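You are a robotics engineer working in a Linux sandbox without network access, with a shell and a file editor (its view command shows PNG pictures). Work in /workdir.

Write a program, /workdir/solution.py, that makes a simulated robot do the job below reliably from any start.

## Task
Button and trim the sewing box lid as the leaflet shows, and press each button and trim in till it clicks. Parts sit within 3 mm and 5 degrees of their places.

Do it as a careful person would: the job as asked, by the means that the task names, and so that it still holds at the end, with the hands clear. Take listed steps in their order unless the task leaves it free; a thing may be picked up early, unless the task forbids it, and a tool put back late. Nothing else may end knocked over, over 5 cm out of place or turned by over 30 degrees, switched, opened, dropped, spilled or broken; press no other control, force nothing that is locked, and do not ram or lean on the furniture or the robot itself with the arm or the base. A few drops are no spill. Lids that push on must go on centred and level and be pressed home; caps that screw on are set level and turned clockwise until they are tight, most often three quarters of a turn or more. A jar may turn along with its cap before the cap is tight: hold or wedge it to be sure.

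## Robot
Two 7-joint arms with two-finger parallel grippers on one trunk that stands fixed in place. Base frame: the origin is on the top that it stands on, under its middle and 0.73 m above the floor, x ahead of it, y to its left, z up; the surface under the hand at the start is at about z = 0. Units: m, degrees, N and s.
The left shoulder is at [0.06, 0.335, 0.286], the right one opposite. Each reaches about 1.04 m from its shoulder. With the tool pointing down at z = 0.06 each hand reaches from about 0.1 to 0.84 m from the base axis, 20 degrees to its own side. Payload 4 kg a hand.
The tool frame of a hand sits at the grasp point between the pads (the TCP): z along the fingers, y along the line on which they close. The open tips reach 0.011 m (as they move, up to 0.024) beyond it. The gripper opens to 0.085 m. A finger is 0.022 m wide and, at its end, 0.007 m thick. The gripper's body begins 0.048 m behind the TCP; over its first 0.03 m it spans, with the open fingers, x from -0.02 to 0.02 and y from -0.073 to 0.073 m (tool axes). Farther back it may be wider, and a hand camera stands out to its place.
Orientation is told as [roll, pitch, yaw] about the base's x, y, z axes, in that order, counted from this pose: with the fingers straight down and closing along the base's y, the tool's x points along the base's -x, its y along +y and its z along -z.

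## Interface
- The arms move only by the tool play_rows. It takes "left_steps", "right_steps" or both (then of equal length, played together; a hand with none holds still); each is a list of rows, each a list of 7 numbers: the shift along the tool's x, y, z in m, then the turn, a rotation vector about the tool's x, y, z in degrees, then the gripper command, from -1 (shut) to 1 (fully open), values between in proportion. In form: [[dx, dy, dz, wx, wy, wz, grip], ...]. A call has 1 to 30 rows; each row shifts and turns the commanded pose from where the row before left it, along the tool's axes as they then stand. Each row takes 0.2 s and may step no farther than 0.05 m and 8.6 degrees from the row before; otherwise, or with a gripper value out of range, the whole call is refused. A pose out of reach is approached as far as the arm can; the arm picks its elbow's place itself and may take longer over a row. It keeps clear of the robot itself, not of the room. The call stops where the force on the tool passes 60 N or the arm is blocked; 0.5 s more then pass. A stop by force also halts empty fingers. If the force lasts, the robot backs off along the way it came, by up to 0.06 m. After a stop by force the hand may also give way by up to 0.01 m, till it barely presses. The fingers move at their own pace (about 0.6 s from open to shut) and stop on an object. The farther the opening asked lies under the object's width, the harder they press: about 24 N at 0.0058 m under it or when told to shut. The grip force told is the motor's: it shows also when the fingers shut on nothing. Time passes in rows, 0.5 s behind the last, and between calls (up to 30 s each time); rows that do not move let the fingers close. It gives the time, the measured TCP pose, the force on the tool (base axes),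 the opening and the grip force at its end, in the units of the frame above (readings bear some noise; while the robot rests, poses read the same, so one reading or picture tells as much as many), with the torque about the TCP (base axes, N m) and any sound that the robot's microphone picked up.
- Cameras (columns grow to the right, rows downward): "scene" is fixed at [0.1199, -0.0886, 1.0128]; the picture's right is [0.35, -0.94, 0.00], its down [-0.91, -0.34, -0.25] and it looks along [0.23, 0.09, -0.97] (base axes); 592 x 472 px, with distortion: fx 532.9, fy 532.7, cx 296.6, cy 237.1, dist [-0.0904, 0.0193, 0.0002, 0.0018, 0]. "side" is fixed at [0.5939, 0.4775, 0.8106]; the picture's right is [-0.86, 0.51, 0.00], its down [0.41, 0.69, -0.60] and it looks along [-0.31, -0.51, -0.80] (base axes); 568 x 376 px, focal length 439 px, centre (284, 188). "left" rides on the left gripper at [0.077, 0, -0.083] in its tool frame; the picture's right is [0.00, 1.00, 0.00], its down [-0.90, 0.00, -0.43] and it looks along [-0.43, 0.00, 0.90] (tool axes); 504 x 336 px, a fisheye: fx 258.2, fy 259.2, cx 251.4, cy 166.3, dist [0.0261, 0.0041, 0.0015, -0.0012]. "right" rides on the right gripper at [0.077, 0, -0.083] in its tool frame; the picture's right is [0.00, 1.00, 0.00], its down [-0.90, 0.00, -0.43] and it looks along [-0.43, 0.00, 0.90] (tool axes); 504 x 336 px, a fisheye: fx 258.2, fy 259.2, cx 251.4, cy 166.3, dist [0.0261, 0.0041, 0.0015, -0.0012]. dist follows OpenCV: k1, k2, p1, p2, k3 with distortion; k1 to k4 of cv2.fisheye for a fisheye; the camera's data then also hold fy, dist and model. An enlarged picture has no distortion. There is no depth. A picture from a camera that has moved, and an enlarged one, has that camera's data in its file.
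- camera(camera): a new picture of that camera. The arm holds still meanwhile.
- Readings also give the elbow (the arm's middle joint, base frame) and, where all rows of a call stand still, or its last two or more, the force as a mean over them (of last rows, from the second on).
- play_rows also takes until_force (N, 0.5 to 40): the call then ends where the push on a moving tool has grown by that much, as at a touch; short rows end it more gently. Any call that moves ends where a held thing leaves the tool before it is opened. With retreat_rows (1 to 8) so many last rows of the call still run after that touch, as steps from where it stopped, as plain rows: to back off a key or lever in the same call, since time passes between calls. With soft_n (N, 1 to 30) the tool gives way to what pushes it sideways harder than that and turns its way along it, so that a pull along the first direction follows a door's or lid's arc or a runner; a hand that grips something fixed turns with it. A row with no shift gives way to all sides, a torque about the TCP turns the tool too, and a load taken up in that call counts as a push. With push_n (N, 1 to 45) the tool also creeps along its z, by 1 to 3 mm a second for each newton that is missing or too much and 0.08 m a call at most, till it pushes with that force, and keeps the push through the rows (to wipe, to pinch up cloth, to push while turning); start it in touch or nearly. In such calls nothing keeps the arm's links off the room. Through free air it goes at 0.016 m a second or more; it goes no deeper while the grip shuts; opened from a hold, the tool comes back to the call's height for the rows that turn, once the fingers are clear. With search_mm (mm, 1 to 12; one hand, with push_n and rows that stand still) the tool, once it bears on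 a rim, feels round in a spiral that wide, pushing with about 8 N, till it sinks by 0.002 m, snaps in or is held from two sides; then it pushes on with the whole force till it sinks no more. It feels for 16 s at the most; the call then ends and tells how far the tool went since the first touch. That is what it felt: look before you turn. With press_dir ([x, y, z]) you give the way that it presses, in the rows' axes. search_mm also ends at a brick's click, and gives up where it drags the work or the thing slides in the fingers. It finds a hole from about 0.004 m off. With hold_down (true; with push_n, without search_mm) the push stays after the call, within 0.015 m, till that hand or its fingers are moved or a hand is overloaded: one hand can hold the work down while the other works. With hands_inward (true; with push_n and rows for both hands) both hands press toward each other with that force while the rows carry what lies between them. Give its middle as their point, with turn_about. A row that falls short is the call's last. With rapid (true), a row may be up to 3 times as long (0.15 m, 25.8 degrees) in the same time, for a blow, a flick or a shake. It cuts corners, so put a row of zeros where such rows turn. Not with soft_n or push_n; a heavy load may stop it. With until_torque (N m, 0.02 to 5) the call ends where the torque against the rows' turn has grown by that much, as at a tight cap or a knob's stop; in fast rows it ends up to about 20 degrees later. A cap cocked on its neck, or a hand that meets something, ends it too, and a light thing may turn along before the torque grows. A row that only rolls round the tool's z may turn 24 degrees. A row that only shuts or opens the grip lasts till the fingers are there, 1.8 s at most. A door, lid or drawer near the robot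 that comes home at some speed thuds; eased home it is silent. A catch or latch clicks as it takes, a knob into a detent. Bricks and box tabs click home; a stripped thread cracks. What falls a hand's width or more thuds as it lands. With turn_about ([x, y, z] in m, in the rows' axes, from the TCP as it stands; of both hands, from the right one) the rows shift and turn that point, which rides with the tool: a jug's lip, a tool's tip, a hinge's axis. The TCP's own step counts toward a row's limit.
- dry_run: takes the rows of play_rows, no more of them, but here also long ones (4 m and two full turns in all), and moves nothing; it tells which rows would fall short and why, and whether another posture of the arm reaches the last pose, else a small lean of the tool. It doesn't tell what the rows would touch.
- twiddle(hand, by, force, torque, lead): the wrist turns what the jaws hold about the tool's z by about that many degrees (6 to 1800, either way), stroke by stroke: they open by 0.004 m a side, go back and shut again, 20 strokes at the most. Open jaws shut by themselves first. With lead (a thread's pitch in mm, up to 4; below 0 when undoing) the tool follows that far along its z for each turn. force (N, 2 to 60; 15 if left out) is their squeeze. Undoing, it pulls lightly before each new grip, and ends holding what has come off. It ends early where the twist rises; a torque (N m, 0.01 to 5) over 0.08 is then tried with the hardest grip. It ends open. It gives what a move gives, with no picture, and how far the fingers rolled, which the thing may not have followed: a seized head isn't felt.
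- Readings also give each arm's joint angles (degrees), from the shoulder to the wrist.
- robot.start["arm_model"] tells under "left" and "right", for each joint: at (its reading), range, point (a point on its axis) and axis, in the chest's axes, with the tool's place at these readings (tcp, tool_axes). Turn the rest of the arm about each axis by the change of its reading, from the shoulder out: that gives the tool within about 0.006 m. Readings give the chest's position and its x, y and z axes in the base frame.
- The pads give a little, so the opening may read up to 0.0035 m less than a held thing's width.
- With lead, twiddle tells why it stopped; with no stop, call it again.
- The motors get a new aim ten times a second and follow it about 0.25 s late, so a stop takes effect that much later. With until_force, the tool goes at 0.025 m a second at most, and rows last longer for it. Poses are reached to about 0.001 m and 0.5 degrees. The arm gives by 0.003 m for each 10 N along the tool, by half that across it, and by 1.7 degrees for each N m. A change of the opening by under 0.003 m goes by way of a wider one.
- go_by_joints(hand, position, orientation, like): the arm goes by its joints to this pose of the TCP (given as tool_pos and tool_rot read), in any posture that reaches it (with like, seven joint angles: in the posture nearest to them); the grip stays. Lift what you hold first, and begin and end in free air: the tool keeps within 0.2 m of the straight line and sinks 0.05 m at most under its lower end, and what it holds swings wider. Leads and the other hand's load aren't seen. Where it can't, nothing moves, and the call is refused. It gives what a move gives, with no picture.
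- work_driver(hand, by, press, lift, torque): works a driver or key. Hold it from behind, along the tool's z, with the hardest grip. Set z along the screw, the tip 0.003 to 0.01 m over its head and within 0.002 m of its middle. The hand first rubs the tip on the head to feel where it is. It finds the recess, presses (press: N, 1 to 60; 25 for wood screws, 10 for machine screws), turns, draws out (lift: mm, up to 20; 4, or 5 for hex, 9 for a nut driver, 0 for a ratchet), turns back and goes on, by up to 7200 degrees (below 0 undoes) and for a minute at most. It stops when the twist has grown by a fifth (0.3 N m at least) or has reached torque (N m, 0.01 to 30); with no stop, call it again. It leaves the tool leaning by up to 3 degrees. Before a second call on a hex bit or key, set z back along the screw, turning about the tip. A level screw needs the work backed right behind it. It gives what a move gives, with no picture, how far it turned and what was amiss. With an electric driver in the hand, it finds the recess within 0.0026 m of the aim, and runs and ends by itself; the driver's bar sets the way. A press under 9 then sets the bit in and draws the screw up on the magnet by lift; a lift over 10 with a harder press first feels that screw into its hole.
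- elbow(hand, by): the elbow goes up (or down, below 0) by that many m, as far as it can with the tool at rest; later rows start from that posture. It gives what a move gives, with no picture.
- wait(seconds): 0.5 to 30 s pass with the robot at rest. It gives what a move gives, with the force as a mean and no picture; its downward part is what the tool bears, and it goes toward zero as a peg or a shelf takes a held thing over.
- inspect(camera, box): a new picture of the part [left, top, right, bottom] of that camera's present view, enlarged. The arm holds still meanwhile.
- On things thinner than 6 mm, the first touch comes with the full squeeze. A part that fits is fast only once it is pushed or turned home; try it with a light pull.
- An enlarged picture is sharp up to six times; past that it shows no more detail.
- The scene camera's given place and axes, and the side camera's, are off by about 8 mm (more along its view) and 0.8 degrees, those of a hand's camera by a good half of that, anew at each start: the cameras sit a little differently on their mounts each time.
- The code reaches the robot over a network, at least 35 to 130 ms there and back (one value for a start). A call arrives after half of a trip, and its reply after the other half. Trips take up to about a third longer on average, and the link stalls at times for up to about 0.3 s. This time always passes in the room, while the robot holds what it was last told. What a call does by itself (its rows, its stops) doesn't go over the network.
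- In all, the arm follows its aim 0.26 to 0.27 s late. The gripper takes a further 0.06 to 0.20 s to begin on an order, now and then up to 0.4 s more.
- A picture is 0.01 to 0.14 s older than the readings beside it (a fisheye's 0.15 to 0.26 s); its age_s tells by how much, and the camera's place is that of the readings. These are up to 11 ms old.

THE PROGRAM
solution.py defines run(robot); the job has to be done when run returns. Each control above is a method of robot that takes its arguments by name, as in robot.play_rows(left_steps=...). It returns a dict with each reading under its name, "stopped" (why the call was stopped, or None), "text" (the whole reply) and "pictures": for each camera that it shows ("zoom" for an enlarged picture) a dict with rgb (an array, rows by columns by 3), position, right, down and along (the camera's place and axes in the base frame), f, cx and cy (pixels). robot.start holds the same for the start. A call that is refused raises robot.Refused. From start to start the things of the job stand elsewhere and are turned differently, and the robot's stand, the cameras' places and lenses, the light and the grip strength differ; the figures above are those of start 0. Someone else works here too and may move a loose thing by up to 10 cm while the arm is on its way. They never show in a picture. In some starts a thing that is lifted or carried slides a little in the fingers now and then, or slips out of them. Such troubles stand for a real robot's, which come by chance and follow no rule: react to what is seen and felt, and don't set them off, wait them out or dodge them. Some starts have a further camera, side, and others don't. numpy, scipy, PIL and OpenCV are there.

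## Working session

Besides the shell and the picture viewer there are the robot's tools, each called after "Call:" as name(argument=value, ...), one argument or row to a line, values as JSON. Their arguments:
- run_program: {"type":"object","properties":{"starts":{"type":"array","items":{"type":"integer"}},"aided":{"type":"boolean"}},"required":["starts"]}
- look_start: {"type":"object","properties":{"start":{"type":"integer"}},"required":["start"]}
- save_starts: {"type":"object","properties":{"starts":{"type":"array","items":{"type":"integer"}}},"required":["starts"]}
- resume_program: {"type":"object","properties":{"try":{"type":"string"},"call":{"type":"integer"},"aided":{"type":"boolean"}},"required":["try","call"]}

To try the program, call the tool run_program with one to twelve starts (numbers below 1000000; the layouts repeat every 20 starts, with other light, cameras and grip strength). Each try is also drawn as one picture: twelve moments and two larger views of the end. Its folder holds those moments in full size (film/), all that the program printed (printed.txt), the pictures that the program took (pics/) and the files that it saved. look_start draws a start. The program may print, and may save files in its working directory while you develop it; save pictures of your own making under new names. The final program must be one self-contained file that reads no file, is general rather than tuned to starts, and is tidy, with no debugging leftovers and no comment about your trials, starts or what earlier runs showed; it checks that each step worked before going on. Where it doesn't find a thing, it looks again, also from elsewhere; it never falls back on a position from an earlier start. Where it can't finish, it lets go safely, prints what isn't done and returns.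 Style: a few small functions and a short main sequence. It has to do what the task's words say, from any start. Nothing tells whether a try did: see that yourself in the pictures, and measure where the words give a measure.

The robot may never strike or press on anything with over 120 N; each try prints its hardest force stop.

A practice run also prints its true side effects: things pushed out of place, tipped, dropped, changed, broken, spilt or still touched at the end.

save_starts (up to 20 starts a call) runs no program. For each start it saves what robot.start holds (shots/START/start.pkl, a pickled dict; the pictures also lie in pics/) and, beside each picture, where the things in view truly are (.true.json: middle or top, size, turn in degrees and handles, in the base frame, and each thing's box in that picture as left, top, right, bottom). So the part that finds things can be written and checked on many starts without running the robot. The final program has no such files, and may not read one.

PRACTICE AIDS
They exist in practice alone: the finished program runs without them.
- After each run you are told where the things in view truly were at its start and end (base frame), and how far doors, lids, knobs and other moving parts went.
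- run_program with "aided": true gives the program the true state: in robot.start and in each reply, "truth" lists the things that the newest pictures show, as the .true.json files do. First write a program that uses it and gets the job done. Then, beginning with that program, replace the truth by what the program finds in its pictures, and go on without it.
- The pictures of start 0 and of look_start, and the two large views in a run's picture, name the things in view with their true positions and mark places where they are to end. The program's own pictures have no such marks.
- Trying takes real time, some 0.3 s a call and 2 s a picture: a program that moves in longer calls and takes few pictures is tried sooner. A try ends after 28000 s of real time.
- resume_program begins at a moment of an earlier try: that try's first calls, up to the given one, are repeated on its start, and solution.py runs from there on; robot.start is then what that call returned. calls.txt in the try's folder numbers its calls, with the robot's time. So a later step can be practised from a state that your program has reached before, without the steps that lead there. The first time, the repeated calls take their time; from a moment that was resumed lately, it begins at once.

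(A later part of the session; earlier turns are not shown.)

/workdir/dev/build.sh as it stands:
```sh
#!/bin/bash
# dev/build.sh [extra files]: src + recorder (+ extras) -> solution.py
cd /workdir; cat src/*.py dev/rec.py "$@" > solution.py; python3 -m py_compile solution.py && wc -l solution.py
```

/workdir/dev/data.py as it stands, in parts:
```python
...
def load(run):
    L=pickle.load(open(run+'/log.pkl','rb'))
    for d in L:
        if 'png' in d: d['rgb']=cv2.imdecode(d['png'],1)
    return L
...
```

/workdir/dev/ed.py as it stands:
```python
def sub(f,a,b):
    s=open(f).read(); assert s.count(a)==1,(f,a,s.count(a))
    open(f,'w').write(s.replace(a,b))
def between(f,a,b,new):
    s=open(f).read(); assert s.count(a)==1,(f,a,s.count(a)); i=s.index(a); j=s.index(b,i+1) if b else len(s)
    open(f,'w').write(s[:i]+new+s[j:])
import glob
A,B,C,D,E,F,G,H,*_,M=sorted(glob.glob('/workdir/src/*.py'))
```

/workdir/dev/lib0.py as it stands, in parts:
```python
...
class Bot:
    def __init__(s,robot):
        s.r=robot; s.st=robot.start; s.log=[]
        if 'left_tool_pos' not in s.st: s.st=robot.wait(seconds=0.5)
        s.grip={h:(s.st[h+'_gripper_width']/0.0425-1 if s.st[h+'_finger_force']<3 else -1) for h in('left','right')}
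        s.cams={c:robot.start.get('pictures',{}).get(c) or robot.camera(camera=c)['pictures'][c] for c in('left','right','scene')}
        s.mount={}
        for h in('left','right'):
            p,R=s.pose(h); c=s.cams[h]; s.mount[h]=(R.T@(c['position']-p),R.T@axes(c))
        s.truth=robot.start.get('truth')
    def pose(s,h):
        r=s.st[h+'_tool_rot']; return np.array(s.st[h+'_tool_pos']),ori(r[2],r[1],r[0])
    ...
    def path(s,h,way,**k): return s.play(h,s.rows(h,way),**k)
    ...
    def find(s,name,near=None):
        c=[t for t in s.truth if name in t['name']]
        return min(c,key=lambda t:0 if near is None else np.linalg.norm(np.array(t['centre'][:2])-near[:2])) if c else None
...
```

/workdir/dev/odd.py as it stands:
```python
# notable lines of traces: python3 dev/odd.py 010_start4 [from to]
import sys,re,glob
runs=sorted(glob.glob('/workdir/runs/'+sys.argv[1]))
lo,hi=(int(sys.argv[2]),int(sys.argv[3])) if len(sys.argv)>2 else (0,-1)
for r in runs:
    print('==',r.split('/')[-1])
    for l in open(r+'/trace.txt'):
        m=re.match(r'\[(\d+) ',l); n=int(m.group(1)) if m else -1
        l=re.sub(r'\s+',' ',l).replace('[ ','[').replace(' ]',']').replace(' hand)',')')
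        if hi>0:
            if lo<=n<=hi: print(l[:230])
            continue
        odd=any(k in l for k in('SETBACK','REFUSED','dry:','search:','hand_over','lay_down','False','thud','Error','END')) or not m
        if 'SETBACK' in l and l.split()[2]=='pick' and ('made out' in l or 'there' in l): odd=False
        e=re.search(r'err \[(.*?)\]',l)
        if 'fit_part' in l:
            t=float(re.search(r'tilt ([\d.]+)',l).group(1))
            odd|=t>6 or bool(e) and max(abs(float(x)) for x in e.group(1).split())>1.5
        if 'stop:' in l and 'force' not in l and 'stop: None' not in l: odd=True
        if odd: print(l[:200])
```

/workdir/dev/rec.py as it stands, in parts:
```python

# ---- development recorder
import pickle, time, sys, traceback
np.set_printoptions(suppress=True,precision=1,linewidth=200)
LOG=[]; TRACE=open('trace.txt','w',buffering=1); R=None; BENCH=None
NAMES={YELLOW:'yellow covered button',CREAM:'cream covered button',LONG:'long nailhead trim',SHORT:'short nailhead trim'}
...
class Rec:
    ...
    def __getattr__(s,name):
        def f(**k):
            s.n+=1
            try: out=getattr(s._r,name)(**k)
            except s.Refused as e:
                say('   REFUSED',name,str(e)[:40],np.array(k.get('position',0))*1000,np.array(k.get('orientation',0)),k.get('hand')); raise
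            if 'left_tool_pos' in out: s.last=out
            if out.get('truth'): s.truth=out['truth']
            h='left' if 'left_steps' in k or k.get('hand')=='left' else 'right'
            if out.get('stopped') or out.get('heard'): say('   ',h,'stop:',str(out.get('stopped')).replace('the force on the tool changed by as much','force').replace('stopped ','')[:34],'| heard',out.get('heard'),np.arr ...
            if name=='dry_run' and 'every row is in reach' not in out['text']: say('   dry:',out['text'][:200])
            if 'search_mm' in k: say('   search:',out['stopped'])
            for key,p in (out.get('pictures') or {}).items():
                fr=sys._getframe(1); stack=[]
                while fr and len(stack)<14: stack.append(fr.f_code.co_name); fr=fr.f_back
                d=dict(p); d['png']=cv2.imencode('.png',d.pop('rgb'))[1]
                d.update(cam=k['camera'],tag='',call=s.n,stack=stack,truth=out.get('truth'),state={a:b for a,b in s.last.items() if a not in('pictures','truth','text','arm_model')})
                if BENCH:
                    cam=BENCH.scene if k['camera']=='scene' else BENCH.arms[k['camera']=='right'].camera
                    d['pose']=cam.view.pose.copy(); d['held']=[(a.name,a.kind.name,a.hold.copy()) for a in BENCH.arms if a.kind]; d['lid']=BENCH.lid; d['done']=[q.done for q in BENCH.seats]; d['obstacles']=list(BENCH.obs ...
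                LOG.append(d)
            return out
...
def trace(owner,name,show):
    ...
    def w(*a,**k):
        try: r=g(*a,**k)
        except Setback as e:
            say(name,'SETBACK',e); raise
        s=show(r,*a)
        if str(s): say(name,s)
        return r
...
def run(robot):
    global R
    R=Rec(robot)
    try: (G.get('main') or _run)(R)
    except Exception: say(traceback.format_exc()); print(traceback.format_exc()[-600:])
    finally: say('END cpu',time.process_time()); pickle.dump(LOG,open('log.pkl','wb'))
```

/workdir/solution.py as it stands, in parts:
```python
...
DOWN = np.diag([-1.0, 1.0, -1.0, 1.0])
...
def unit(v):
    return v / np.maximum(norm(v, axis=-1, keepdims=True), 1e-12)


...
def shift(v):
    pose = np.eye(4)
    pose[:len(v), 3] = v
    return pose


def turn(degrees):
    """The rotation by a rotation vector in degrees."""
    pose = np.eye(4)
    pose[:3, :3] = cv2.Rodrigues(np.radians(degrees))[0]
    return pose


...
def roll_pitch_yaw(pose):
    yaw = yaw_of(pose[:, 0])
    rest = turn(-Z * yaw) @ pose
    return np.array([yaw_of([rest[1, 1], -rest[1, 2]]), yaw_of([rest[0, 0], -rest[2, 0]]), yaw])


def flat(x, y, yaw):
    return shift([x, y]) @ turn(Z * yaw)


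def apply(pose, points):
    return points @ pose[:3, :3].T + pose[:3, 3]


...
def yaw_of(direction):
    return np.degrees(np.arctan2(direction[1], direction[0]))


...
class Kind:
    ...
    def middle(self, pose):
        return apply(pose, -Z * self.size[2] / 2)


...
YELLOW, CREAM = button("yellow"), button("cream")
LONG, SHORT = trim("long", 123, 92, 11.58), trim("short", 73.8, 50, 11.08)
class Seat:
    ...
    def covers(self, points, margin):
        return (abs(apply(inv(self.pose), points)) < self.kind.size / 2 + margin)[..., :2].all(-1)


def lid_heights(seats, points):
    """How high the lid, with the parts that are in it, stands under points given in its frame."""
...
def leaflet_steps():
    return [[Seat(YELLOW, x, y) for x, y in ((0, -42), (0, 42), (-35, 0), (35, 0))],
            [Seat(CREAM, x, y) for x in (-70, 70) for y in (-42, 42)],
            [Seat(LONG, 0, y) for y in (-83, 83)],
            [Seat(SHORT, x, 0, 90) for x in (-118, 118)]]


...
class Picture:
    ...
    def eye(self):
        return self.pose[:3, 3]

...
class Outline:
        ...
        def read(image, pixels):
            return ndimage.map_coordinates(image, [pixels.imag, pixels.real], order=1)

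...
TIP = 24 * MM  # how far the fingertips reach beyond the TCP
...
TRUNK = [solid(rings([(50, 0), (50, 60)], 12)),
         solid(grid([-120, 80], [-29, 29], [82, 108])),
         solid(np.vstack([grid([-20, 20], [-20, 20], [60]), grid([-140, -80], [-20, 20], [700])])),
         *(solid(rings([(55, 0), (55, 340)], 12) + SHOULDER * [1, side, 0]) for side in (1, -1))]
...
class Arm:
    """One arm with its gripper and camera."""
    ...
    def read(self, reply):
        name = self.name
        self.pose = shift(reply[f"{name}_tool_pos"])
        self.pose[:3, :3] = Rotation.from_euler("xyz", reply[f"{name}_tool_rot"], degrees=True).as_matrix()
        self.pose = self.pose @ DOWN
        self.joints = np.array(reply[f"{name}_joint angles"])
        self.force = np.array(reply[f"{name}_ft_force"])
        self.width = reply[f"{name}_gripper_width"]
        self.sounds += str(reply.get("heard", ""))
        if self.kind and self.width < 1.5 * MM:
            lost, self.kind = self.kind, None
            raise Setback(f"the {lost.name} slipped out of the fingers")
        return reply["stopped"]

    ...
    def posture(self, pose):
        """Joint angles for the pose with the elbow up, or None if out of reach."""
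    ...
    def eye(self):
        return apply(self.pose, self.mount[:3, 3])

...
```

Call:
run_program(
  starts=[43,45,49,50,52,59,48,53,55],
  aided=true,
)

```text
start 43: the program ran to its end; ended at 22 s after 13 calls; force stops 0; side effects: none; picture: runs/013_start43/film.png
truly, at the start (base frame, m): tufted sewing box lid middle [0.348, -0.174, 0.019], turned -86.0 degrees; cream covered button middle [0.123, -0.169, 0.014], turned -119.0 degrees; yellow covered button middle [0.204, -0.122, 0.014], turned 47.0 degrees; cream covered button middle [0.303, 0.105, 0.014], turned 154.0 degrees; cream covered button middle [0.551, 0.043, 0.014], turned 78.0 degrees; yellow covered button middle [0.453, 0.098, 0.014], turned -106.0 degrees; cream covered button middle [0.178, -0.019, 0.014], turned 88.0 degrees; yellow covered button middle [0.481, -0.066, 0.014], turned 63.0 degrees; yellow covered button middle [0.502, 0.045, 0.014], turned 16.0 degrees; long nailhead trim middle [0.366, -0.345, 0.017], turned 0.0 degrees; long nailhead trim middle [0.366, -0.425, 0.017], turned 0.0 degrees; short nailhead trim middle [0.366, -0.385, 0.017], turned -90.0 degrees; short nailhead trim middle [0.436, -0.471, 0.014], turned 91.0 degrees; tufted lid leaflet middle [0.614, -0.218, 0.133], turned -90.0 degrees; trim rest middle [0.366, -0.405, 0.008], turned -90.0 degrees; blue remnant middle [0.31, -0.61, 0.013], its own corners [[0.208, -0.528, 0.005], [0.234, -0.69, 0.001], [0.364, -0.7, 0.001], [0.371, -0.531, 0.001]], 38% lying open
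truly, at the end (base frame, m): tufted sewing box lid middle [0.348, -0.174, 0.019], turned -86.0 degrees; cream covered button middle [0.123, -0.169, 0.014], turned -119.0 degrees; yellow covered button middle [0.204, -0.122, 0.014], turned 47.0 degrees; cream covered button middle [0.303, 0.105, 0.014], turned 154.0 degrees; cream covered button middle [0.551, 0.043, 0.014], turned 78.0 degrees; yellow covered button middle [0.453, 0.098, 0.014], turned -106.0 degrees; cream covered button middle [0.178, -0.019, 0.014], turned 88.0 degrees; yellow covered button middle [0.481, -0.066, 0.014], turned 63.0 degrees; yellow covered button middle [0.502, 0.045, 0.014], turned 16.0 degrees; long nailhead trim middle [0.366, -0.345, 0.017], turned 0.0 degrees; long nailhead trim middle [0.366, -0.425, 0.017], turned 0.0 degrees; short nailhead trim middle [0.366, -0.385, 0.017], turned -90.0 degrees; short nailhead trim middle [0.436, -0.471, 0.014], turned 91.0 degrees; brass toe cup middle [0.331, 0.579, 0.009], turned -90.0 degrees; brass toe cup middle [0.331, 0.636, 0.009], turned -90.0 degrees; side stretcher middle [0.331, 0.465, 0.012], turned -90.0 degrees
)
         ~~~~~~~~~~~~~~~~~~~~~~~^^^
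  File "solution.py", line 1247, in run
    bench.get_ready()
    ~~~~~~~~~~~~~~~^^
  File "solution.py", line 783, in get_ready
    scout, leaflet = self.seek_leaflet()
                     ~~~~~~~~~~~~~~~~~^^
  File "solution.py", line 1301, in w
    s=show(r,*a)
  File "solution.py", line 1319, in <lambda>
    trace(Bench,'seek_leaflet',lambda r,*a:[(np.array([-q[3]*1000,yaw_of(q)])) for q in r[0] if q[0]<-.5 or q[1]>.9])
                                                                                        ~^^^
TypeError: 'Arm' object is not iterable

start 45: the program ran to its end; ended at 20 s after 12 calls; force stops 0; side effects: none; picture: runs/013_start45/film.png
truly, at the start (base frame, m): tufted sewing box lid middle [0.356, -0.175, 0.019], turned -90.0 degrees; cream covered button middle [0.478, -0.016, 0.014], turned 103.0 degrees; yellow covered button middle [0.433, -0.022, 0.011], turned 174.0 degrees; cream covered button middle [0.194, -0.051, 0.014], turned 65.0 degrees; cream covered button middle [0.385, -0.008, 0.019], turned 141.0 degrees; yellow covered button middle [0.204, -0.161, 0.014], turned 0.0 degrees; cream covered button middle [0.506, 0.052, 0.014], turned -30.0 degrees; yellow covered button middle [0.109, -0.05, 0.014], turned 45.0 degrees; yellow covered button middle [0.182, -0.202, 0.014], turned 119.0 degrees; long nailhead trim middle [0.36, -0.345, 0.017], turned 0.0 degrees; long nailhead trim middle [0.36, -0.425, 0.017], turned 0.0 degrees; short nailhead trim middle [0.36, -0.385, 0.017], turned -90.0 degrees; short nailhead trim middle [0.36, -0.465, 0.017], turned -90.0 degrees; tufted lid leaflet middle [0.626, -0.224, 0.133], turned -89.0 degrees; trim rest middle [0.36, -0.405, 0.008], turned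 -90.0 degrees; blue remnant middle [0.31, -0.61, 0.013], its own corners [[0.208, -0.528, 0.005], [0.234, -0.691, 0.001], [0.364, -0.701, 0.001], [0.371, -0.531, 0.001]], 38% lying open
truly, at the end (base frame, m): tufted sewing box lid middle [0.356, -0.175, 0.019], turned -90.0 degrees; cream covered button middle [0.478, -0.016, 0.014], turned 103.0 degrees; yellow covered button middle [0.433, -0.022, 0.011], turned 174.0 degrees; cream covered button middle [0.194, -0.051, 0.014], turned 65.0 degrees; cream covered button middle [0.385, -0.008, 0.019], turned 141.0 degrees; yellow covered button middle [0.204, -0.161, 0.014], turned 0.0 degrees; cream covered button middle [0.506, 0.052, 0.014], turned -30.0 degrees; yellow covered button middle [0.109, -0.05, 0.014], turned 45.0 degrees; yellow covered button middle [0.182, -0.202, 0.014], turned 119.0 degrees; long nailhead trim middle [0.36, -0.345, 0.017], turned 0.0 degrees; long nailhead trim middle [0.36, -0.425, 0.017], turned 0.0 degrees; short nailhead trim middle [0.36, -0.385, 0.017], turned -90.0 degrees; short nailhead trim middle [0.36, -0.465, 0.017], turned -90.0 degrees; brass toe cup middle [0.331, 0.579, 0.009], turned -90.0 degrees; brass toe cup middle [0.331, 0.636, 0.009], turned -90.0 degrees; side stretcher middle [0.331, 0.465, 0.012], turned -90.0 degrees
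)
         ~~~~~~~~~~~~~~~~~~~~~~~^^^
  File "solution.py", line 1247, in run
    bench.get_ready()
    ~~~~~~~~~~~~~~~^^
  File "solution.py", line 783, in get_ready
    scout, leaflet = self.seek_leaflet()
                     ~~~~~~~~~~~~~~~~~^^
  File "solution.py", line 1301, in w
    s=show(r,*a)
  File "solution.py", line 1319, in <lambda>
    trace(Bench,'seek_leaflet',lambda r,*a:[(np.array([-q[3]*1000,yaw_of(q)])) for q in r[0] if q[0]<-.5 or q[1]>.9])
                                                                                        ~^^^
TypeError: 'Arm' object is not iterable

start 49: the program ran to its end; ended at 20 s after 13 calls; force stops 0; side effects: none; picture: runs/013_start49/film.png
truly, at the start (base frame, m): tufted sewing box lid middle [0.356, -0.175, 0.019], turned -90.0 degrees; cream covered button middle [0.485, -0.167, 0.014], turned 113.0 degrees; yellow covered button middle [0.552, 0.078, 0.014], turned 46.0 degrees; cream covered button middle [0.386, -0.031, 0.011], turned -1.0 degrees; cream covered button middle [0.177, 0.006, 0.014], turned -126.0 degrees; yellow covered button middle [0.229, -0.085, 0.014], turned -59.0 degrees; cream covered button middle [0.484, -0.214, 0.014], turned 179.0 degrees; yellow covered button middle [0.436, 0.143, 0.014], turned 89.0 degrees; yellow covered button middle [0.501, -0.041, 0.014], turned 110.0 degrees; long nailhead trim middle [0.356, -0.346, 0.017], turned -2.0 degrees; long nailhead trim middle [0.353, -0.426, 0.017], turned -2.0 degrees; short nailhead trim middle [0.355, -0.386, 0.017], turned -92.0 degrees; short nailhead trim middle [0.286, -0.477, 0.014], turned 96.0 degrees; tufted lid leaflet middle [0.625, -0.19, 0.133], turned -90.0 degrees; red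 remnant middle [0.506, -0.609, 0.013], its own corners [[0.442, -0.546, 0.001], [0.416, -0.666, 0.003], [0.566, -0.694, 0.001], [0.598, -0.536, 0.009]], 39% lying open; blue remnant middle [0.31, -0.61, 0.013], its own corners [[0.208, -0.528, 0.005], [0.234, -0.691, 0.001], [0.364, -0.701, 0.001], [0.371, -0.531, 0.001]], 38% lying open
truly, at the end (base frame, m): tufted sewing box lid middle [0.356, -0.175, 0.019], turned -90.0 degrees; cream covered button middle [0.485, -0.167, 0.014], turned 113.0 degrees; yellow covered button middle [0.552, 0.078, 0.014], turned 46.0 degrees; cream covered button middle [0.386, -0.031, 0.011], turned -1.0 degrees; cream covered button middle [0.177, 0.006, 0.014], turned -126.0 degrees; yellow covered button middle [0.229, -0.085, 0.014], turned -59.0 degrees; cream covered button middle [0.484, -0.214, 0.014], turned 179.0 degrees; yellow covered button middle [0.436, 0.143, 0.014], turned 89.0 degrees; yellow covered button middle [0.501, -0.041, 0.014], turned 110.0 degrees; long nailhead trim middle [0.356, -0.346, 0.017], turned -2.0 degrees; long nailhead trim middle [0.353, -0.426, 0.017], turned -2.0 degrees; short nailhead trim middle [0.355, -0.386, 0.017], turned -92.0 degrees; short nailhead trim middle [0.286, -0.477, 0.014], turned 96.0 degrees; brass toe cup middle [0.331, 0.579, 0.009], turned -90.0 degrees; brass toe cup middle [0.331, 0.636, 0.009], turned -90.0 degrees; side stretcher middle [0.331, 0.465, 0.012], turned -90.0 degrees
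)
         ~~~~~~~~~~~~~~~~~~~~~~~^^^
  File "solution.py", line 1247, in run
    bench.get_ready()
    ~~~~~~~~~~~~~~~^^
  File "solution.py", line 783, in get_ready
    scout, leaflet = self.seek_leaflet()
                     ~~~~~~~~~~~~~~~~~^^
  File "solution.py", line 1301, in w
    s=show(r,*a)
  File "solution.py", line 1319, in <lambda>
    trace(Bench,'seek_leaflet',lambda r,*a:[(np.array([-q[3]*1000,yaw_of(q)])) for q in r[0] if q[0]<-.5 or q[1]>.9])
                                                                                        ~^^^
TypeError: 'Arm' object is not iterable

start 50: the program ran to its end; ended at 21 s after 13 calls; force stops 0; side effects: none; picture: runs/013_start50/film.png
truly, at the start (base frame, m): tufted sewing box lid middle [0.363, -0.179, 0.019], turned -88.0 degrees; cream covered button middle [0.408, -0.031, 0.01], turned 0.0 degrees; yellow covered button middle [0.226, 0.031, 0.014], turned 145.0 degrees; cream covered button middle [0.223, -0.151, 0.014], turned 65.0 degrees; cream covered button middle [0.488, -0.055, 0.014], turned 0.0 degrees; yellow covered button middle [0.161, 0.063, 0.014], turned 175.0 degrees; cream covered button middle [0.546, 0.094, 0.014], turned -18.0 degrees; yellow covered button middle [0.158, -0.048, 0.014], turned -69.0 degrees; yellow covered button middle [0.153, -0.095, 0.014], turned 130.0 degrees; long nailhead trim middle [0.356, -0.345, 0.017], turned 0.0 degrees; long nailhead trim middle [0.356, -0.425, 0.017], turned 0.0 degrees; short nailhead trim middle [0.356, -0.385, 0.017], turned -90.0 degrees; short nailhead trim middle [0.265, -0.482, 0.013], turned 111.0 degrees; tufted lid leaflet middle [0.622, -0.202, 0.133], turned -90.0 degrees; button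 block middle [0.399, 0.03, 0.01], turned -89.0 degrees; red remnant middle [0.506, -0.609, 0.013], its own corners [[0.442, -0.546, 0.001], [0.416, -0.666, 0.003], [0.566, -0.694, 0.001], [0.598, -0.536, 0.009]], 39% lying open
truly, at the end (base frame, m): tufted sewing box lid middle [0.363, -0.179, 0.019], turned -88.0 degrees; cream covered button middle [0.408, -0.031, 0.01], turned 0.0 degrees; yellow covered button middle [0.226, 0.031, 0.014], turned 145.0 degrees; cream covered button middle [0.223, -0.151, 0.014], turned 65.0 degrees; cream covered button middle [0.488, -0.055, 0.014], turned 0.0 degrees; yellow covered button middle [0.161, 0.063, 0.014], turned 175.0 degrees; cream covered button middle [0.546, 0.094, 0.014], turned -18.0 degrees; yellow covered button middle [0.158, -0.048, 0.014], turned -69.0 degrees; yellow covered button middle [0.153, -0.095, 0.014], turned 130.0 degrees; long nailhead trim middle [0.356, -0.345, 0.017], turned 0.0 degrees; long nailhead trim middle [0.356, -0.425, 0.017], turned 0.0 degrees; short nailhead trim middle [0.356, -0.385, 0.017], turned -90.0 degrees; short nailhead trim middle [0.265, -0.482, 0.013], turned 111.0 degrees; brass toe cup middle [0.331, 0.579, 0.009], turned -90.0 degrees; brass toe cup middle [0.331, 0.636, 0.009], turned -90.0 degrees; side stretcher middle [0.331, 0.465, 0.012], turned -90.0 degrees
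)
         ~~~~~~~~~~~~~~~~~~~~~~~^^^
  File "solution.py", line 1247, in run
    bench.get_ready()
    ~~~~~~~~~~~~~~~^^
  File "solution.py", line 783, in get_ready
    scout, leaflet = self.seek_leaflet()
                     ~~~~~~~~~~~~~~~~~^^
  File "solution.py", line 1301, in w
    s=show(r,*a)
  File "solution.py", line 1319, in <lambda>
    trace(Bench,'seek_leaflet',lambda r,*a:[(np.array([-q[3]*1000,yaw_of(q)])) for q in r[0] if q[0]<-.5 or q[1]>.9])
                                                                                        ~^^^
TypeError: 'Arm' object is not iterable

start 52: the program ran to its end; ended at 20 s after 12 calls; force stops 0; side effects: none; picture: runs/013_start52/film.png
truly, at the start (base frame, m): tufted sewing box lid middle [0.356, -0.175, 0.019], turned -90.0 degrees; cream covered button middle [0.099, -0.067, 0.014], turned 84.0 degrees; yellow covered button middle [0.105, 0.052, 0.014], turned 60.0 degrees; cream covered button middle [0.49, -0.062, 0.014], turned -36.0 degrees; cream covered button middle [0.207, -0.005, 0.014], turned 167.0 degrees; yellow covered button middle [0.503, 0.12, 0.014], turned -101.0 degrees; cream covered button middle [0.202, -0.057, 0.014], turned -123.0 degrees; yellow covered button middle [0.529, 0.071, 0.014], turned -25.0 degrees; yellow covered button middle [0.299, -0.031, 0.014], turned 47.0 degrees; long nailhead trim middle [0.324, -0.35, 0.017], turned 2.0 degrees; long nailhead trim middle [0.327, -0.43, 0.017], turned 2.0 degrees; short nailhead trim middle [0.333, -0.39, 0.017], turned -97.0 degrees; short nailhead trim middle [0.237, -0.486, 0.013], turned 105.0 degrees; button block middle [0.356, 0.035, 0.01], turned -90.0 degrees; blue remnant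 middle [0.31, -0.61, 0.013], its own corners [[0.208, -0.528, 0.005], [0.234, -0.691, 0.001], [0.364, -0.701, 0.001], [0.371, -0.531, 0.001]], 38% lying open; trim rest middle [0.326, -0.41, 0.008], turned -88.0 degrees
truly, at the end (base frame, m): tufted sewing box lid middle [0.356, -0.175, 0.019], turned -90.0 degrees; cream covered button middle [0.099, -0.067, 0.014], turned 84.0 degrees; yellow covered button middle [0.105, 0.052, 0.014], turned 60.0 degrees; cream covered button middle [0.49, -0.062, 0.014], turned -36.0 degrees; cream covered button middle [0.207, -0.005, 0.014], turned 167.0 degrees; yellow covered button middle [0.503, 0.12, 0.014], turned -101.0 degrees; cream covered button middle [0.202, -0.057, 0.014], turned -123.0 degrees; yellow covered button middle [0.529, 0.071, 0.014], turned -25.0 degrees; yellow covered button middle [0.299, -0.031, 0.014], turned 47.0 degrees; long nailhead trim middle [0.324, -0.35, 0.017], turned 2.0 degrees; long nailhead trim middle [0.327, -0.43, 0.017], turned 2.0 degrees; short nailhead trim middle [0.333, -0.39, 0.017], turned -97.0 degrees; short nailhead trim middle [0.237, -0.486, 0.013], turned 105.0 degrees; brass toe cup middle [0.331, 0.579, 0.009], turned -90.0 degrees; brass toe cup middle [0.331, 0.636, 0.009], turned -90.0 degrees; side stretcher middle [0.331, 0.465, 0.012], turned -90.0 degrees
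)
         ~~~~~~~~~~~~~~~~~~~~~~~^^^
  File "solution.py", line 1247, in run
    bench.get_ready()
    ~~~~~~~~~~~~~~~^^
  File "solution.py", line 783, in get_ready
    scout, leaflet = self.seek_leaflet()
                     ~~~~~~~~~~~~~~~~~^^
  File "solution.py", line 1301, in w
    s=show(r,*a)
  File "solution.py", line 1319, in <lambda>
    trace(Bench,'seek_leaflet',lambda r,*a:[(np.array([-q[3]*1000,yaw_of(q)])) for q in r[0] if q[0]<-.5 or q[1]>.9])
                                                                                        ~^^^
TypeError: 'Arm' object is not iterable

start 59: the program ran to its end; ended at 17 s after 11 calls; force stops 0; side effects: none; picture: runs/013_start59/film.png
truly, at the start (base frame, m): tufted sewing box lid middle [0.356, -0.175, 0.019], turned -90.0 degrees; cream covered button middle [0.47, 0.172, 0.014], turned 144.0 degrees; yellow covered button middle [0.21, -0.11, 0.014], turned -52.0 degrees; cream covered button middle [0.16, 0.034, 0.008], turned 121.0 degrees; cream covered button middle [0.435, 0.119, 0.014], turned -20.0 degrees; yellow covered button middle [0.204, -0.183, 0.014], turned 8.0 degrees; cream covered button middle [0.479, -0.166, 0.014], turned -56.0 degrees; yellow covered button middle [0.102, -0.056, 0.014], turned -152.0 degrees; yellow covered button middle [0.48, -0.025, 0.014], turned 121.0 degrees; long nailhead trim middle [0.334, -0.343, 0.017], turned 5.0 degrees; long nailhead trim middle [0.341, -0.423, 0.017], turned 5.0 degrees; short nailhead trim middle [0.337, -0.383, 0.017], turned -85.0 degrees; short nailhead trim middle [0.344, -0.463, 0.017], turned -85.0 degrees; tufted lid leaflet middle [0.617, -0.192, 0.133], turned -92.0 degrees; blue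 remnant middle [0.31, -0.61, 0.013], its own corners [[0.208, -0.528, 0.005], [0.234, -0.691, 0.001], [0.364, -0.701, 0.001], [0.371, -0.531, 0.001]], 38% lying open; trim rest middle [0.339, -0.403, 0.008], turned -85.0 degrees
truly, at the end (base frame, m): tufted sewing box lid middle [0.356, -0.175, 0.019], turned -90.0 degrees; cream covered button middle [0.47, 0.172, 0.014], turned 144.0 degrees; yellow covered button middle [0.21, -0.11, 0.014], turned -52.0 degrees; cream covered button middle [0.16, 0.034, 0.008], turned 121.0 degrees; cream covered button middle [0.435, 0.119, 0.014], turned -20.0 degrees; yellow covered button middle [0.204, -0.183, 0.014], turned 8.0 degrees; cream covered button middle [0.479, -0.166, 0.014], turned -56.0 degrees; yellow covered button middle [0.102, -0.056, 0.014], turned -152.0 degrees; yellow covered button middle [0.48, -0.025, 0.014], turned 121.0 degrees; long nailhead trim middle [0.334, -0.343, 0.017], turned 5.0 degrees; long nailhead trim middle [0.341, -0.423, 0.017], turned 5.0 degrees; short nailhead trim middle [0.337, -0.383, 0.017], turned -85.0 degrees; short nailhead trim middle [0.344, -0.463, 0.017], turned -85.0 degrees; brass toe cup middle [0.331, 0.579, 0.009], turned -90.0 degrees; brass toe cup middle [0.331, 0.636, 0.009], turned -90.0 degrees; side stretcher middle [0.331, 0.465, 0.012], turned -90.0 degrees
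)
         ~~~~~~~~~~~~~~~~~~~~~~~^^^
  File "solution.py", line 1247, in run
    bench.get_ready()
    ~~~~~~~~~~~~~~~^^
  File "solution.py", line 783, in get_ready
    scout, leaflet = self.seek_leaflet()
                     ~~~~~~~~~~~~~~~~~^^
  File "solution.py", line 1301, in w
    s=show(r,*a)
  File "solution.py", line 1319, in <lambda>
    trace(Bench,'seek_leaflet',lambda r,*a:[(np.array([-q[3]*1000,yaw_of(q)])) for q in r[0] if q[0]<-.5 or q[1]>.9])
                                                                                        ~^^^
TypeError: 'Arm' object is not iterable

start 48: the program ran to its end; ended at 22 s after 13 calls; force stops 0; side effects: none; picture: runs/013_start48/film.png
truly, at the start (base frame, m): tufted sewing box lid middle [0.356, -0.125, 0.019], turned -90.0 degrees; cream covered button middle [0.229, 0.067, 0.014], turned 139.0 degrees; yellow covered button middle [0.485, 0.184, 0.014], turned 75.0 degrees; cream covered button middle [0.222, -0.083, 0.014], turned -128.0 degrees; cream covered button middle [0.312, 0.029, 0.014], turned -174.0 degrees; yellow covered button middle [0.153, 0.04, 0.014], turned -40.0 degrees; cream covered button middle [0.346, 0.183, 0.014], turned -73.0 degrees; yellow covered button middle [0.49, -0.008, 0.014], turned 126.0 degrees; yellow covered button middle [0.435, 0.2, 0.014], turned 166.0 degrees; long nailhead trim middle [0.49, -0.17, 0.01], turned 97.0 degrees; long nailhead trim middle [0.358, -0.378, 0.017], turned -1.0 degrees; short nailhead trim middle [0.359, -0.338, 0.017], turned -91.0 degrees; short nailhead trim middle [0.358, -0.418, 0.017], turned -91.0 degrees; tufted lid leaflet middle [0.625, -0.14, 0.133], turned -90.0 degrees; trim rest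 middle [0.359, -0.358, 0.008], turned -91.0 degrees; button block middle [0.367, 0.096, 0.01], turned -88.0 degrees
truly, at the end (base frame, m): tufted sewing box lid middle [0.356, -0.125, 0.019], turned -90.0 degrees; cream covered button middle [0.229, 0.067, 0.014], turned 139.0 degrees; yellow covered button middle [0.485, 0.184, 0.014], turned 75.0 degrees; cream covered button middle [0.222, -0.083, 0.014], turned -128.0 degrees; cream covered button middle [0.312, 0.029, 0.014], turned -174.0 degrees; yellow covered button middle [0.153, 0.04, 0.014], turned -40.0 degrees; cream covered button middle [0.346, 0.183, 0.014], turned -73.0 degrees; yellow covered button middle [0.49, -0.008, 0.014], turned 126.0 degrees; yellow covered button middle [0.435, 0.2, 0.014], turned 166.0 degrees; long nailhead trim middle [0.49, -0.17, 0.01], turned 97.0 degrees; long nailhead trim middle [0.358, -0.378, 0.017], turned -1.0 degrees; short nailhead trim middle [0.359, -0.338, 0.017], turned -91.0 degrees; short nailhead trim middle [0.358, -0.418, 0.017], turned -91.0 degrees; side stretcher middle [0.331, 0.515, 0.012], turned -90.0 degrees; brass toe cup middle [0.331, 0.629, 0.009], turned -90.0 degrees; short footstool rail middle [0.406, 0.53, 0.01], turned -90.0 degrees
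)
         ~~~~~~~~~~~~~~~~~~~~~~~^^^
  File "solution.py", line 1247, in run
    bench.get_ready()
    ~~~~~~~~~~~~~~~^^
  File "solution.py", line 783, in get_ready
    scout, leaflet = self.seek_leaflet()
                     ~~~~~~~~~~~~~~~~~^^
  File "solution.py", line 1301, in w
    s=show(r,*a)
  File "solution.py", line 1319, in <lambda>
    trace(Bench,'seek_leaflet',lambda r,*a:[(np.array([-q[3]*1000,yaw_of(q)])) for q in r[0] if q[0]<-.5 or q[1]>.9])
                                                                                        ~^^^
TypeError: 'Arm' object is not iterable

start 53: the program ran to its end; ended at 21 s after 12 calls; force stops 0; side effects: none; picture: runs/013_start53/film.png
truly, at the start (base frame, m): tufted sewing box lid middle [0.355, -0.075, 0.019], turned -89.0 degrees; cream covered button middle [0.483, -0.154, 0.014], turned 42.0 degrees; yellow covered button middle [0.124, 0.059, 0.014], turned -73.0 degrees; cream covered button middle [0.138, 0.005, 0.014], turned -150.0 degrees; cream covered button middle [0.491, -0.011, 0.014], turned -103.0 degrees; yellow covered button middle [0.215, -0.059, 0.014], turned -155.0 degrees; cream covered button middle [0.441, 0.223, 0.014], turned -45.0 degrees; yellow covered button middle [0.185, 0.147, 0.014], turned -124.0 degrees; yellow covered button middle [0.386, 0.261, 0.013], turned 29.0 degrees; long nailhead trim middle [0.379, -0.249, 0.017], turned 1.0 degrees; long nailhead trim middle [0.38, -0.329, 0.017], turned 1.0 degrees; short nailhead trim middle [0.38, -0.289, 0.017], turned -89.0 degrees; short nailhead trim middle [0.381, -0.369, 0.017], turned -89.0 degrees; button block middle [0.356, 0.135, 0.01], turned -90.0 degrees; trim rest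 middle [0.38, -0.309, 0.008], turned -89.0 degrees; tufted lid leaflet middle [0.627, -0.094, 0.133], turned -89.0 degrees
truly, at the end (base frame, m): tufted sewing box lid middle [0.355, -0.075, 0.019], turned -89.0 degrees; cream covered button middle [0.483, -0.154, 0.014], turned 42.0 degrees; yellow covered button middle [0.124, 0.059, 0.014], turned -73.0 degrees; cream covered button middle [0.138, 0.005, 0.014], turned -150.0 degrees; cream covered button middle [0.491, -0.011, 0.014], turned -103.0 degrees; yellow covered button middle [0.215, -0.059, 0.014], turned -155.0 degrees; cream covered button middle [0.441, 0.223, 0.014], turned -45.0 degrees; yellow covered button middle [0.185, 0.147, 0.014], turned -124.0 degrees; yellow covered button middle [0.386, 0.261, 0.013], turned 29.0 degrees; long nailhead trim middle [0.379, -0.249, 0.017], turned 1.0 degrees; long nailhead trim middle [0.38, -0.329, 0.017], turned 1.0 degrees; short nailhead trim middle [0.38, -0.289, 0.017], turned -89.0 degrees; short nailhead trim middle [0.381, -0.369, 0.017], turned -89.0 degrees; side stretcher middle [0.331, 0.565, 0.012], turned -90.0 degrees; short footstool rail middle [0.406, 0.58, 0.01], turned -90.0 degrees; brass toe cup middle [0.331, 0.679, 0.009], turned -90.0 degrees
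)
         ~~~~~~~~~~~~~~~~~~~~~~~^^^
  File "solution.py", line 1247, in run
    bench.get_ready()
    ~~~~~~~~~~~~~~~^^
  File "solution.py", line 783, in get_ready
    scout, leaflet = self.seek_leaflet()
                     ~~~~~~~~~~~~~~~~~^^
  File "solution.py", line 1301, in w
    s=show(r,*a)
  File "solution.py", line 1319, in <lambda>
    trace(Bench,'seek_leaflet',lambda r,*a:[(np.array([-q[3]*1000,yaw_of(q)])) for q in r[0] if q[0]<-.5 or q[1]>.9])
                                                                                        ~^^^
TypeError: 'Arm' object is not iterable

start 55: the program ran to its end; ended at 24 s after 13 calls; force stops 0; side effects: none; picture: runs/013_start55/film.png
truly, at the start (base frame, m): tufted sewing box lid middle [0.356, -0.075, 0.019], turned -90.0 degrees; cream covered button middle [0.433, 0.25, 0.014], turned 43.0 degrees; yellow covered button middle [0.488, -0.053, 0.014], turned 56.0 degrees; cream covered button middle [0.496, -0.103, 0.014], turned -75.0 degrees; cream covered button middle [0.127, -0.028, 0.014], turned -3.0 degrees; yellow covered button middle [0.62, 0.118, 0.014], turned -162.0 degrees; cream covered button middle [0.507, 0.181, 0.014], turned 46.0 degrees; yellow covered button middle [0.128, 0.108, 0.014], turned 157.0 degrees; yellow covered button middle [0.485, 0.01, 0.014], turned -24.0 degrees; long nailhead trim middle [0.374, -0.252, 0.017], turned 0.0 degrees; long nailhead trim middle [0.374, -0.332, 0.017], turned 0.0 degrees; short nailhead trim middle [0.374, -0.292, 0.017], turned -90.0 degrees; short nailhead trim middle [0.374, -0.372, 0.017], turned -90.0 degrees; red remnant middle [0.506, -0.509, 0.013], its own corners [[0.442, -0.446, 0.001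], [0.417, -0.566, 0.003], [0.566, -0.594, 0.001], [0.598, -0.435, 0.009]], 39% lying open; button block middle [0.356, 0.135, 0.01], turned -90.0 degrees; tufted lid leaflet middle [0.631, -0.138, 0.133], turned -90.0 degrees
truly, at the end (base frame, m): tufted sewing box lid middle [0.356, -0.075, 0.019], turned -90.0 degrees; cream covered button middle [0.433, 0.25, 0.014], turned 43.0 degrees; yellow covered button middle [0.488, -0.053, 0.014], turned 56.0 degrees; cream covered button middle [0.496, -0.103, 0.014], turned -75.0 degrees; cream covered button middle [0.127, -0.028, 0.014], turned -3.0 degrees; yellow covered button middle [0.62, 0.118, 0.014], turned -162.0 degrees; cream covered button middle [0.507, 0.181, 0.014], turned 46.0 degrees; yellow covered button middle [0.128, 0.108, 0.014], turned 157.0 degrees; yellow covered button middle [0.485, 0.01, 0.014], turned -24.0 degrees; long nailhead trim middle [0.374, -0.252, 0.017], turned 0.0 degrees; long nailhead trim middle [0.374, -0.332, 0.017], turned 0.0 degrees; short nailhead trim middle [0.374, -0.292, 0.017], turned -90.0 degrees; short nailhead trim middle [0.374, -0.372, 0.017], turned -90.0 degrees; side stretcher middle [0.331, 0.565, 0.012], turned -90.0 degrees; short footstool rail middle [0.406, 0.58, 0.01], turned -90.0 degrees; brass toe cup middle [0.331, 0.679, 0.009], turned -90.0 degrees
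)
         ~~~~~~~~~~~~~~~~~~~~~~~^^^
  File "solution.py", line 1247, in run
    bench.get_ready()
    ~~~~~~~~~~~~~~~^^
  File "solution.py", line 783, in get_ready
    scout, leaflet = self.seek_leaflet()
                     ~~~~~~~~~~~~~~~~~^^
  File "solution.py", line 1301, in w
    s=show(r,*a)
  File "solution.py", line 1319, in <lambda>
    trace(Bench,'seek_leaflet',lambda r,*a:[(np.array([-q[3]*1000,yaw_of(q)])) for q in r[0] if q[0]<-.5 or q[1]>.9])
                                                                                        ~^^^
TypeError: 'Arm' object is not iterable
```

```bash
cd /workdir; python3 dev/odd.py '013_*' | cut -c1-150 | head -120
```

```text
== 013_start43
 File "solution.py", line 1329, in run 
 try: (G.get('main') or _run)(R) 
 ~~~~~~~~~~~~~~~~~~~~~~~^^^ 
 File "solution.py", line 1247, in run 
 bench.get_ready() 
 ~~~~~~~~~~~~~~~^^ 
 File "solution.py", line 783, in get_ready 
 scout, leaflet = self.seek_leaflet() 
 ~~~~~~~~~~~~~~~~~^^ 
 File "solution.py", line 1301, in w 
 s=show(r,*a) 
 File "solution.py", line 1319, in <lambda> 
 trace(Bench,'seek_leaflet',lambda r,*a:[(np.array([-q[3]*1000,yaw_of(q)])) for q in r[0] if q[0]<-.5 or q[1]>.9]) 
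 ~^^^ 
TypeError: 'Arm' object is not iterable 
 
[13 22s] END cpu 0.813641051 
== 013_start45
 File "solution.py", line 1329, in run 
 try: (G.get('main') or _run)(R) 
 ~~~~~~~~~~~~~~~~~~~~~~~^^^ 
 File "solution.py", line 1247, in run 
 bench.get_ready() 
 ~~~~~~~~~~~~~~~^^ 
 File "solution.py", line 783, in get_ready 
 scout, leaflet = self.seek_leaflet() 
 ~~~~~~~~~~~~~~~~~^^ 
 File "solution.py", line 1301, in w 
 s=show(r,*a) 
 File "solution.py", line 1319, in <lambda> 
 trace(Bench,'seek_leaflet',lambda r,*a:[(np.array([-q[3]*1000,yaw_of(q)])) for q in r[0] if q[0]<-.5 or q[1]>.9]) 
 ~^^^ 
TypeError: 'Arm' object is not iterable 
 
[12 20s] END cpu 0.791128607 
== 013_start48
 File "solution.py", line 1329, in run 
 try: (G.get('main') or _run)(R) 
 ~~~~~~~~~~~~~~~~~~~~~~~^^^ 
 File "solution.py", line 1247, in run 
 bench.get_ready() 
 ~~~~~~~~~~~~~~~^^ 
 File "solution.py", line 783, in get_ready 
 scout, leaflet = self.seek_leaflet() 
 ~~~~~~~~~~~~~~~~~^^ 
 File "solution.py", line 1301, in w 
 s=show(r,*a) 
 File "solution.py", line 1319, in <lambda> 
 trace(Bench,'seek_leaflet',lambda r,*a:[(np.array([-q[3]*1000,yaw_of(q)])) for q in r[0] if q[0]<-.5 or q[1]>.9]) 
 ~^^^ 
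TypeError: 'Arm' object is not iterable 
 
[13 22s] END cpu 0.746009517 
== 013_start49
 File "solution.py", line 1329, in run 
 try: (G.get('main') or _run)(R) 
 ~~~~~~~~~~~~~~~~~~~~~~~^^^ 
 File "solution.py", line 1247, in run 
 bench.get_ready() 
 ~~~~~~~~~~~~~~~^^ 
 File "solution.py", line 783, in get_ready 
 scout, leaflet = self.seek_leaflet() 
 ~~~~~~~~~~~~~~~~~^^ 
 File "solution.py", line 1301, in w 
 s=show(r,*a) 
 File "solution.py", line 1319, in <lambda> 
 trace(Bench,'seek_leaflet',lambda r,*a:[(np.array([-q[3]*1000,yaw_of(q)])) for q in r[0] if q[0]<-.5 or q[1]>.9]) 
 ~^^^ 
TypeError: 'Arm' object is not iterable 
 
[13 20s] END cpu 0.686260048 
== 013_start50
 File "solution.py", line 1329, in run 
 try: (G.get('main') or _run)(R) 
 ~~~~~~~~~~~~~~~~~~~~~~~^^^ 
 File "solution.py", line 1247, in run 
 bench.get_ready() 
 ~~~~~~~~~~~~~~~^^ 
 File "solution.py", line 783, in get_ready 
 scout, leaflet = self.seek_leaflet() 
 ~~~~~~~~~~~~~~~~~^^ 
 File "solution.py", line 1301, in w 
 s=show(r,*a) 
 File "solution.py", line 1319, in <lambda> 
 trace(Bench,'seek_leaflet',lambda r,*a:[(np.array([-q[3]*1000,yaw_of(q)])) for q in r[0] if q[0]<-.5 or q[1]>.9]) 
 ~^^^ 
TypeError: 'Arm' object is not iterable 
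 
[13 21s] END cpu 0.634760076 
== 013_start52
 File "solution.py", line 1329, in run 
 try: (G.get('main') or _run)(R) 
 ~~~~~~~~~~~~~~~~~~~~~~~^^^ 
 File "solution.py", line 1247, in run 
 bench.get_ready() 
 ~~~~~~~~~~~~~~~^^ 
 File "solution.py", line 783, in get_ready 
 scout, leaflet = self.seek_leaflet() 
 ~~~~~~~~~~~~~~~~~^^ 
 File "solution.py", line 1301, in w 
 s=show(r,*a) 
 File "solution.py", line 1319, in <lambda> 
 trace(Bench,'seek_leaflet',lambda r,*a:[(np.array([-q[3]*1000,yaw_of(q)])) for q in r[0] if q[0]<-.5 or q[1]>.9]) 
 ~^^^ 
TypeError: 'Arm' object is not iterable 
 
[12 20s] END cpu 0.715190541 
== 013_start53
 File "solution.py", line 1329, in run 
 try: (G.get('main') or _run)(R) 
 ~~~~~~~~~~~~~~~~~~~~~~~^^^ 
 File "solution.py", line 1247, in run 
 bench.get_ready() 
 ~~~~~~~~~~~~~~~^^ 
 File "solution.py", line 783, in get_ready 
 scout, leaflet = self.seek_leaflet() 
 ~~~~~~~~~~~~~~~~~^^ 
 File "solution.py", line 1301, in w 
 s=show(r,*a) 
```

```bash
cd /workdir && rm -rf runs/013_*/pics
python3 - <<'E'
exec(open('dev/ed.py').read())
sub('dev/rec.py',"lambda r,*a:[(np.array([-q[3]*1000,yaw_of(q)])) for q in r[0] if","lambda r,b:[(np.array([-q[3]*1000,yaw_of(q)])) for q in b.obstacles[len(TRUNK)] if")
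sub('dev/rec.py',"        s=show(r,*a)\n","        try: s=show(r,*a)\n        except Exception as e: s='trace Error '+repr(e)\n")
sub('dev/rec.py',"print(traceback.format_exc()[-600:])","print(traceback.format_exc()[-100:])")
sub('dev/odd.py'," or not m\n"," or not m and 'File' in l\n")
E
cat > dev/mock.py <<'E'
# kinematic mock with stubbed vision: python3 dev/mock.py [seeds]  (runs /workdir/solution.py)
import sys, os, pickle, glob, io, contextlib, time
os.makedirs('/tmp/mock',exist_ok=True); os.chdir('/tmp/mock')
SRC=open('/workdir/solution.py').read(); cut=SRC.find('# ---- development'); cut=len(SRC) if cut<0 else cut
OBST=[d for d in pickle.load(open('/workdir/runs/010_start1/log.pkl','rb')) if 'obstacles' in d][-1]['obstacles'][5:]
exec(compile(SRC[:cut],'solution.py','exec'))
MOUNT=shift([.077,0,-.083]); MOUNT[:3,:3]=np.column_stack([[0,1,0],unit(np.array([-.9,0,-.43])),unit(np.array([-.43,0,.9]))])
class Mock:
    class Refused(Exception): pass
    def __init__(s,seed):
        s.rng=rng=np.random.default_rng(seed); s.t=0; s.heard=None
        s.lid=flat(rng.uniform(.335,.38),rng.uniform(-.185,-.06),rng.uniform(85,95)); s.seats=sum(leaflet_steps(),[])
        s.pose={'left':shift([.43,.15,.3])@DOWN,'right':shift([.45,-.29,.27])@DOWN}; s.w={'left':.085,'right':.085}; s.held={}
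        s.kin={}
        for n in s.pose: s.kin[n]=a=Arm.__new__(Arm); a.mirror=np.diag([1.,1. if n=='left' else -1.,1,1])
        s.q={n:s.kin[n].posture(s.pose[n]) for n in s.pose}; s.parts=[]
        for i,k in enumerate([YELLOW]*4+[CREAM]*4):
            p=flat(.13+.08*(i%2),-.2+.1*(i//2),rng.uniform(0,360))@DOWN@turn(Y*float(rng.choice([0,0,0,58,90,180])))
            s.parts.append([k,s.ground(k,p),False])
        s.parts[0][1]=s.lid@s.seats[0].pose
        for i,k in enumerate([LONG,SHORT]*2):
            s.parts.append([k,s.ground(k,flat(.36,s.lid[1,3]-.17-.04*i,rng.uniform(-5,5))@DOWN@turn(X*float(rng.choice([0,0,90,180])))),False])
        s.start=s.reply()
    def ground(s,k,p):
        e=apply(p,np.vstack([k.extremes,np.linspace(k.tips[0],k.tips[-1],9)]))
        return shift(Z*(lid_heights(s.seats,apply(inv(s.lid),e))-e[:,2]).max())@p
    def reply(s,stopped=None):
        s.t+=1; r=dict(stopped=stopped,text='every row is in reach',time_s=s.t,heard=s.heard,pictures={}); s.heard=None
        for n,p in s.pose.items():
            r.update({n+'_tool_pos':p[:3,3].tolist(),n+'_tool_rot':roll_pitch_yaw(p@DOWN).tolist(),n+'_joint angles':list(s.q[n]),n+'_ft_force':[0,0,0],n+'_gripper_width':s.w[n],n+'_finger_force':0})
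        return r
    def move(s,n,p):
        s.pose[n]=p; q=s.kin[n].posture(p)
        if q is not None: s.q[n]=q
        if n in s.held: s.held[n][0][1]=p@s.held[n][1]
    def wait(s,seconds): return s.reply()
    def dry_run(s,**k): return s.reply()
    def go_by_joints(s,hand,position,orientation,like):
        p=shift(position); p[:3,:3]=Rotation.from_euler('xyz',orientation,degrees=True).as_matrix(); s.move(hand,p@DOWN); return s.reply()
    def play_rows(s,until_force=None,**k):
        import json; json.dumps(k)
        n='left' if 'left_steps' in k else 'right'; rows=k[n+'_steps']; assert 0<len(rows)<=30
        for r in rows:
            assert norm(r[:3])<=.05 and norm(r[3:6])<=8.6 and -1<=r[6]<=1,r
            s.move(n,s.pose[n]@shift(r[:3])@turn(np.array(r[3:6],float))); w=(r[6]+1)*.0425; tip=apply(s.pose[n],TIP*Z)
            if n in s.held and w>s.w[n]:
                part=s.held.pop(n)[0]
                if not s.held:
                    near=[q for q in s.seats if norm((s.lid@q.pose-part[1])[:3,3])<.012]
                    part[1]=s.lid@near[0].pose if near else s.ground(*part[:2])
            if n not in s.held:
                for part in s.parts if w==0 and s.w[n]>0 else ():
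                    e=apply(inv(s.pose[n])@part[1],np.vstack([np.linspace(a,b,25) for a in part[0].extremes[::5] for b in part[0].extremes[::3]]+[part[0].tips]) if not part[0].is_button else part[0].extremes)
                    e=e[(abs(e[:,0])<.011)&(e[:,2]<TIP)&(e[:,2]>0)&(abs(e[:,1])<s.w[n]/2)]
                    if len(e):
                        h=inv(s.pose[n])@part[1]; s.held[n]=part,h
                        s.w[n]=(.004 if len(e)==1 else .0212) if part[0].is_button else .014 if abs(h[1,1])>.7 else .01
                if n not in s.held: s.w[n]=w
            for part in s.parts if until_force else ():
                for q in s.seats:
                    d=(part[1]-s.lid@q.pose)[:3,3]
                    if norm(d[:2])<.003 and d[2]<.0001 and (n in s.held and s.held[n][0] is part or s.w[n]==0 and q.covers(apply(inv(s.lid),tip),0) and tip[2]<q.pose[2,3]+q.kind.size[2]+.0005):
                        if not part[2]: part[2]=True; s.heard='snap'
                        return s.reply('force')
        return s.reply()
    def picture(s,camera):
        p=s.pose[camera]@MOUNT if camera!='scene' else shift([.2,-.09,1.])@DOWN
        return dict(rgb=np.full((336,504,3),128,np.uint8),position=p[:3,3],right=p[:3,0],down=p[:3,1],along=p[:3,2],f=258,cx=252,cy=168)
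    def camera(s,camera): return dict(pictures={camera:s.picture(camera)})
    def inspect(s,camera,box): return dict(pictures={'zoom':dict(s.picture(camera),f=150)})
def sightings(picture,kind,around,reach):
    return [(.9,shift([*kind.middle(p)[:2],.02])@turn(Z*yaw_of(p[:,0]))@DOWN) for k,p,done in W.parts if k is kind and not done and abs(p[:2,3]-around[:2]).max()<reach]
def fit_part(pictures,kind,s): return .5,min((p for k,p,_ in W.parts if k is kind),key=lambda p:norm((kind.middle(p)-s[:3,3])[:2]))
def refine(outlines,pose,reaches): return .5,pose
def find_pad(*a): return W.lid
def fit_lid(*a): return W.lid,np.eye(4)
def find_leaflet(*a): return OBST
def find_holes(picture,lid,seats): return [(h,apply(inv(picture.pose)@W.lid,h)) for q in seats for h in q.holes]
exec(compile('\n'*SRC[:cut].count('\n')+SRC[cut:],'solution.py','exec'))
for seed in map(int,sys.argv[1:] or [1,2]):
    W=Mock(seed); t0=time.time(); out=io.StringIO()
    with contextlib.redirect_stdout(out): run(W)
    print(seed,sum(p[2] for p in W.parts),'seated',W.t,'calls',round(time.time()-t0),'s |',out.getvalue().replace('Looking again: the ','').replace('\n',' ')[-400:])
if os.path.exists('trace.txt'): os.system("grep -B7 Error trace.txt | head -20")
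E
dev/build.sh && OMP_NUM_THREADS=1 python3 dev/mock.py 1 2 3
```

```text
1332 solution.pyTraceback (most recent call last):
  File "/workdir/dev/mock.py", line 81, in <module>
    W=Mock(seed); t0=time.time(); out=io.StringIO()
  File "/workdir/dev/mock.py", line 23, in __init__
    s.start=s.reply()
            ~~~~~~~^^
  File "/workdir/dev/mock.py", line 30, in reply
    r.update({n+'_tool_pos':p[:3,3].tolist(),n+'_tool_rot':roll_pitch_yaw(p@DOWN).tolist(),n+'_joint angles':list(s.q[n]),n+'_ft_force':[0,0,0],n+'_gripper_width':s.w[n],n+'_finger_force':0})
                                                                                                             ~~~~^^^^^^^^
TypeError: 'NoneType' object is not iterable
```

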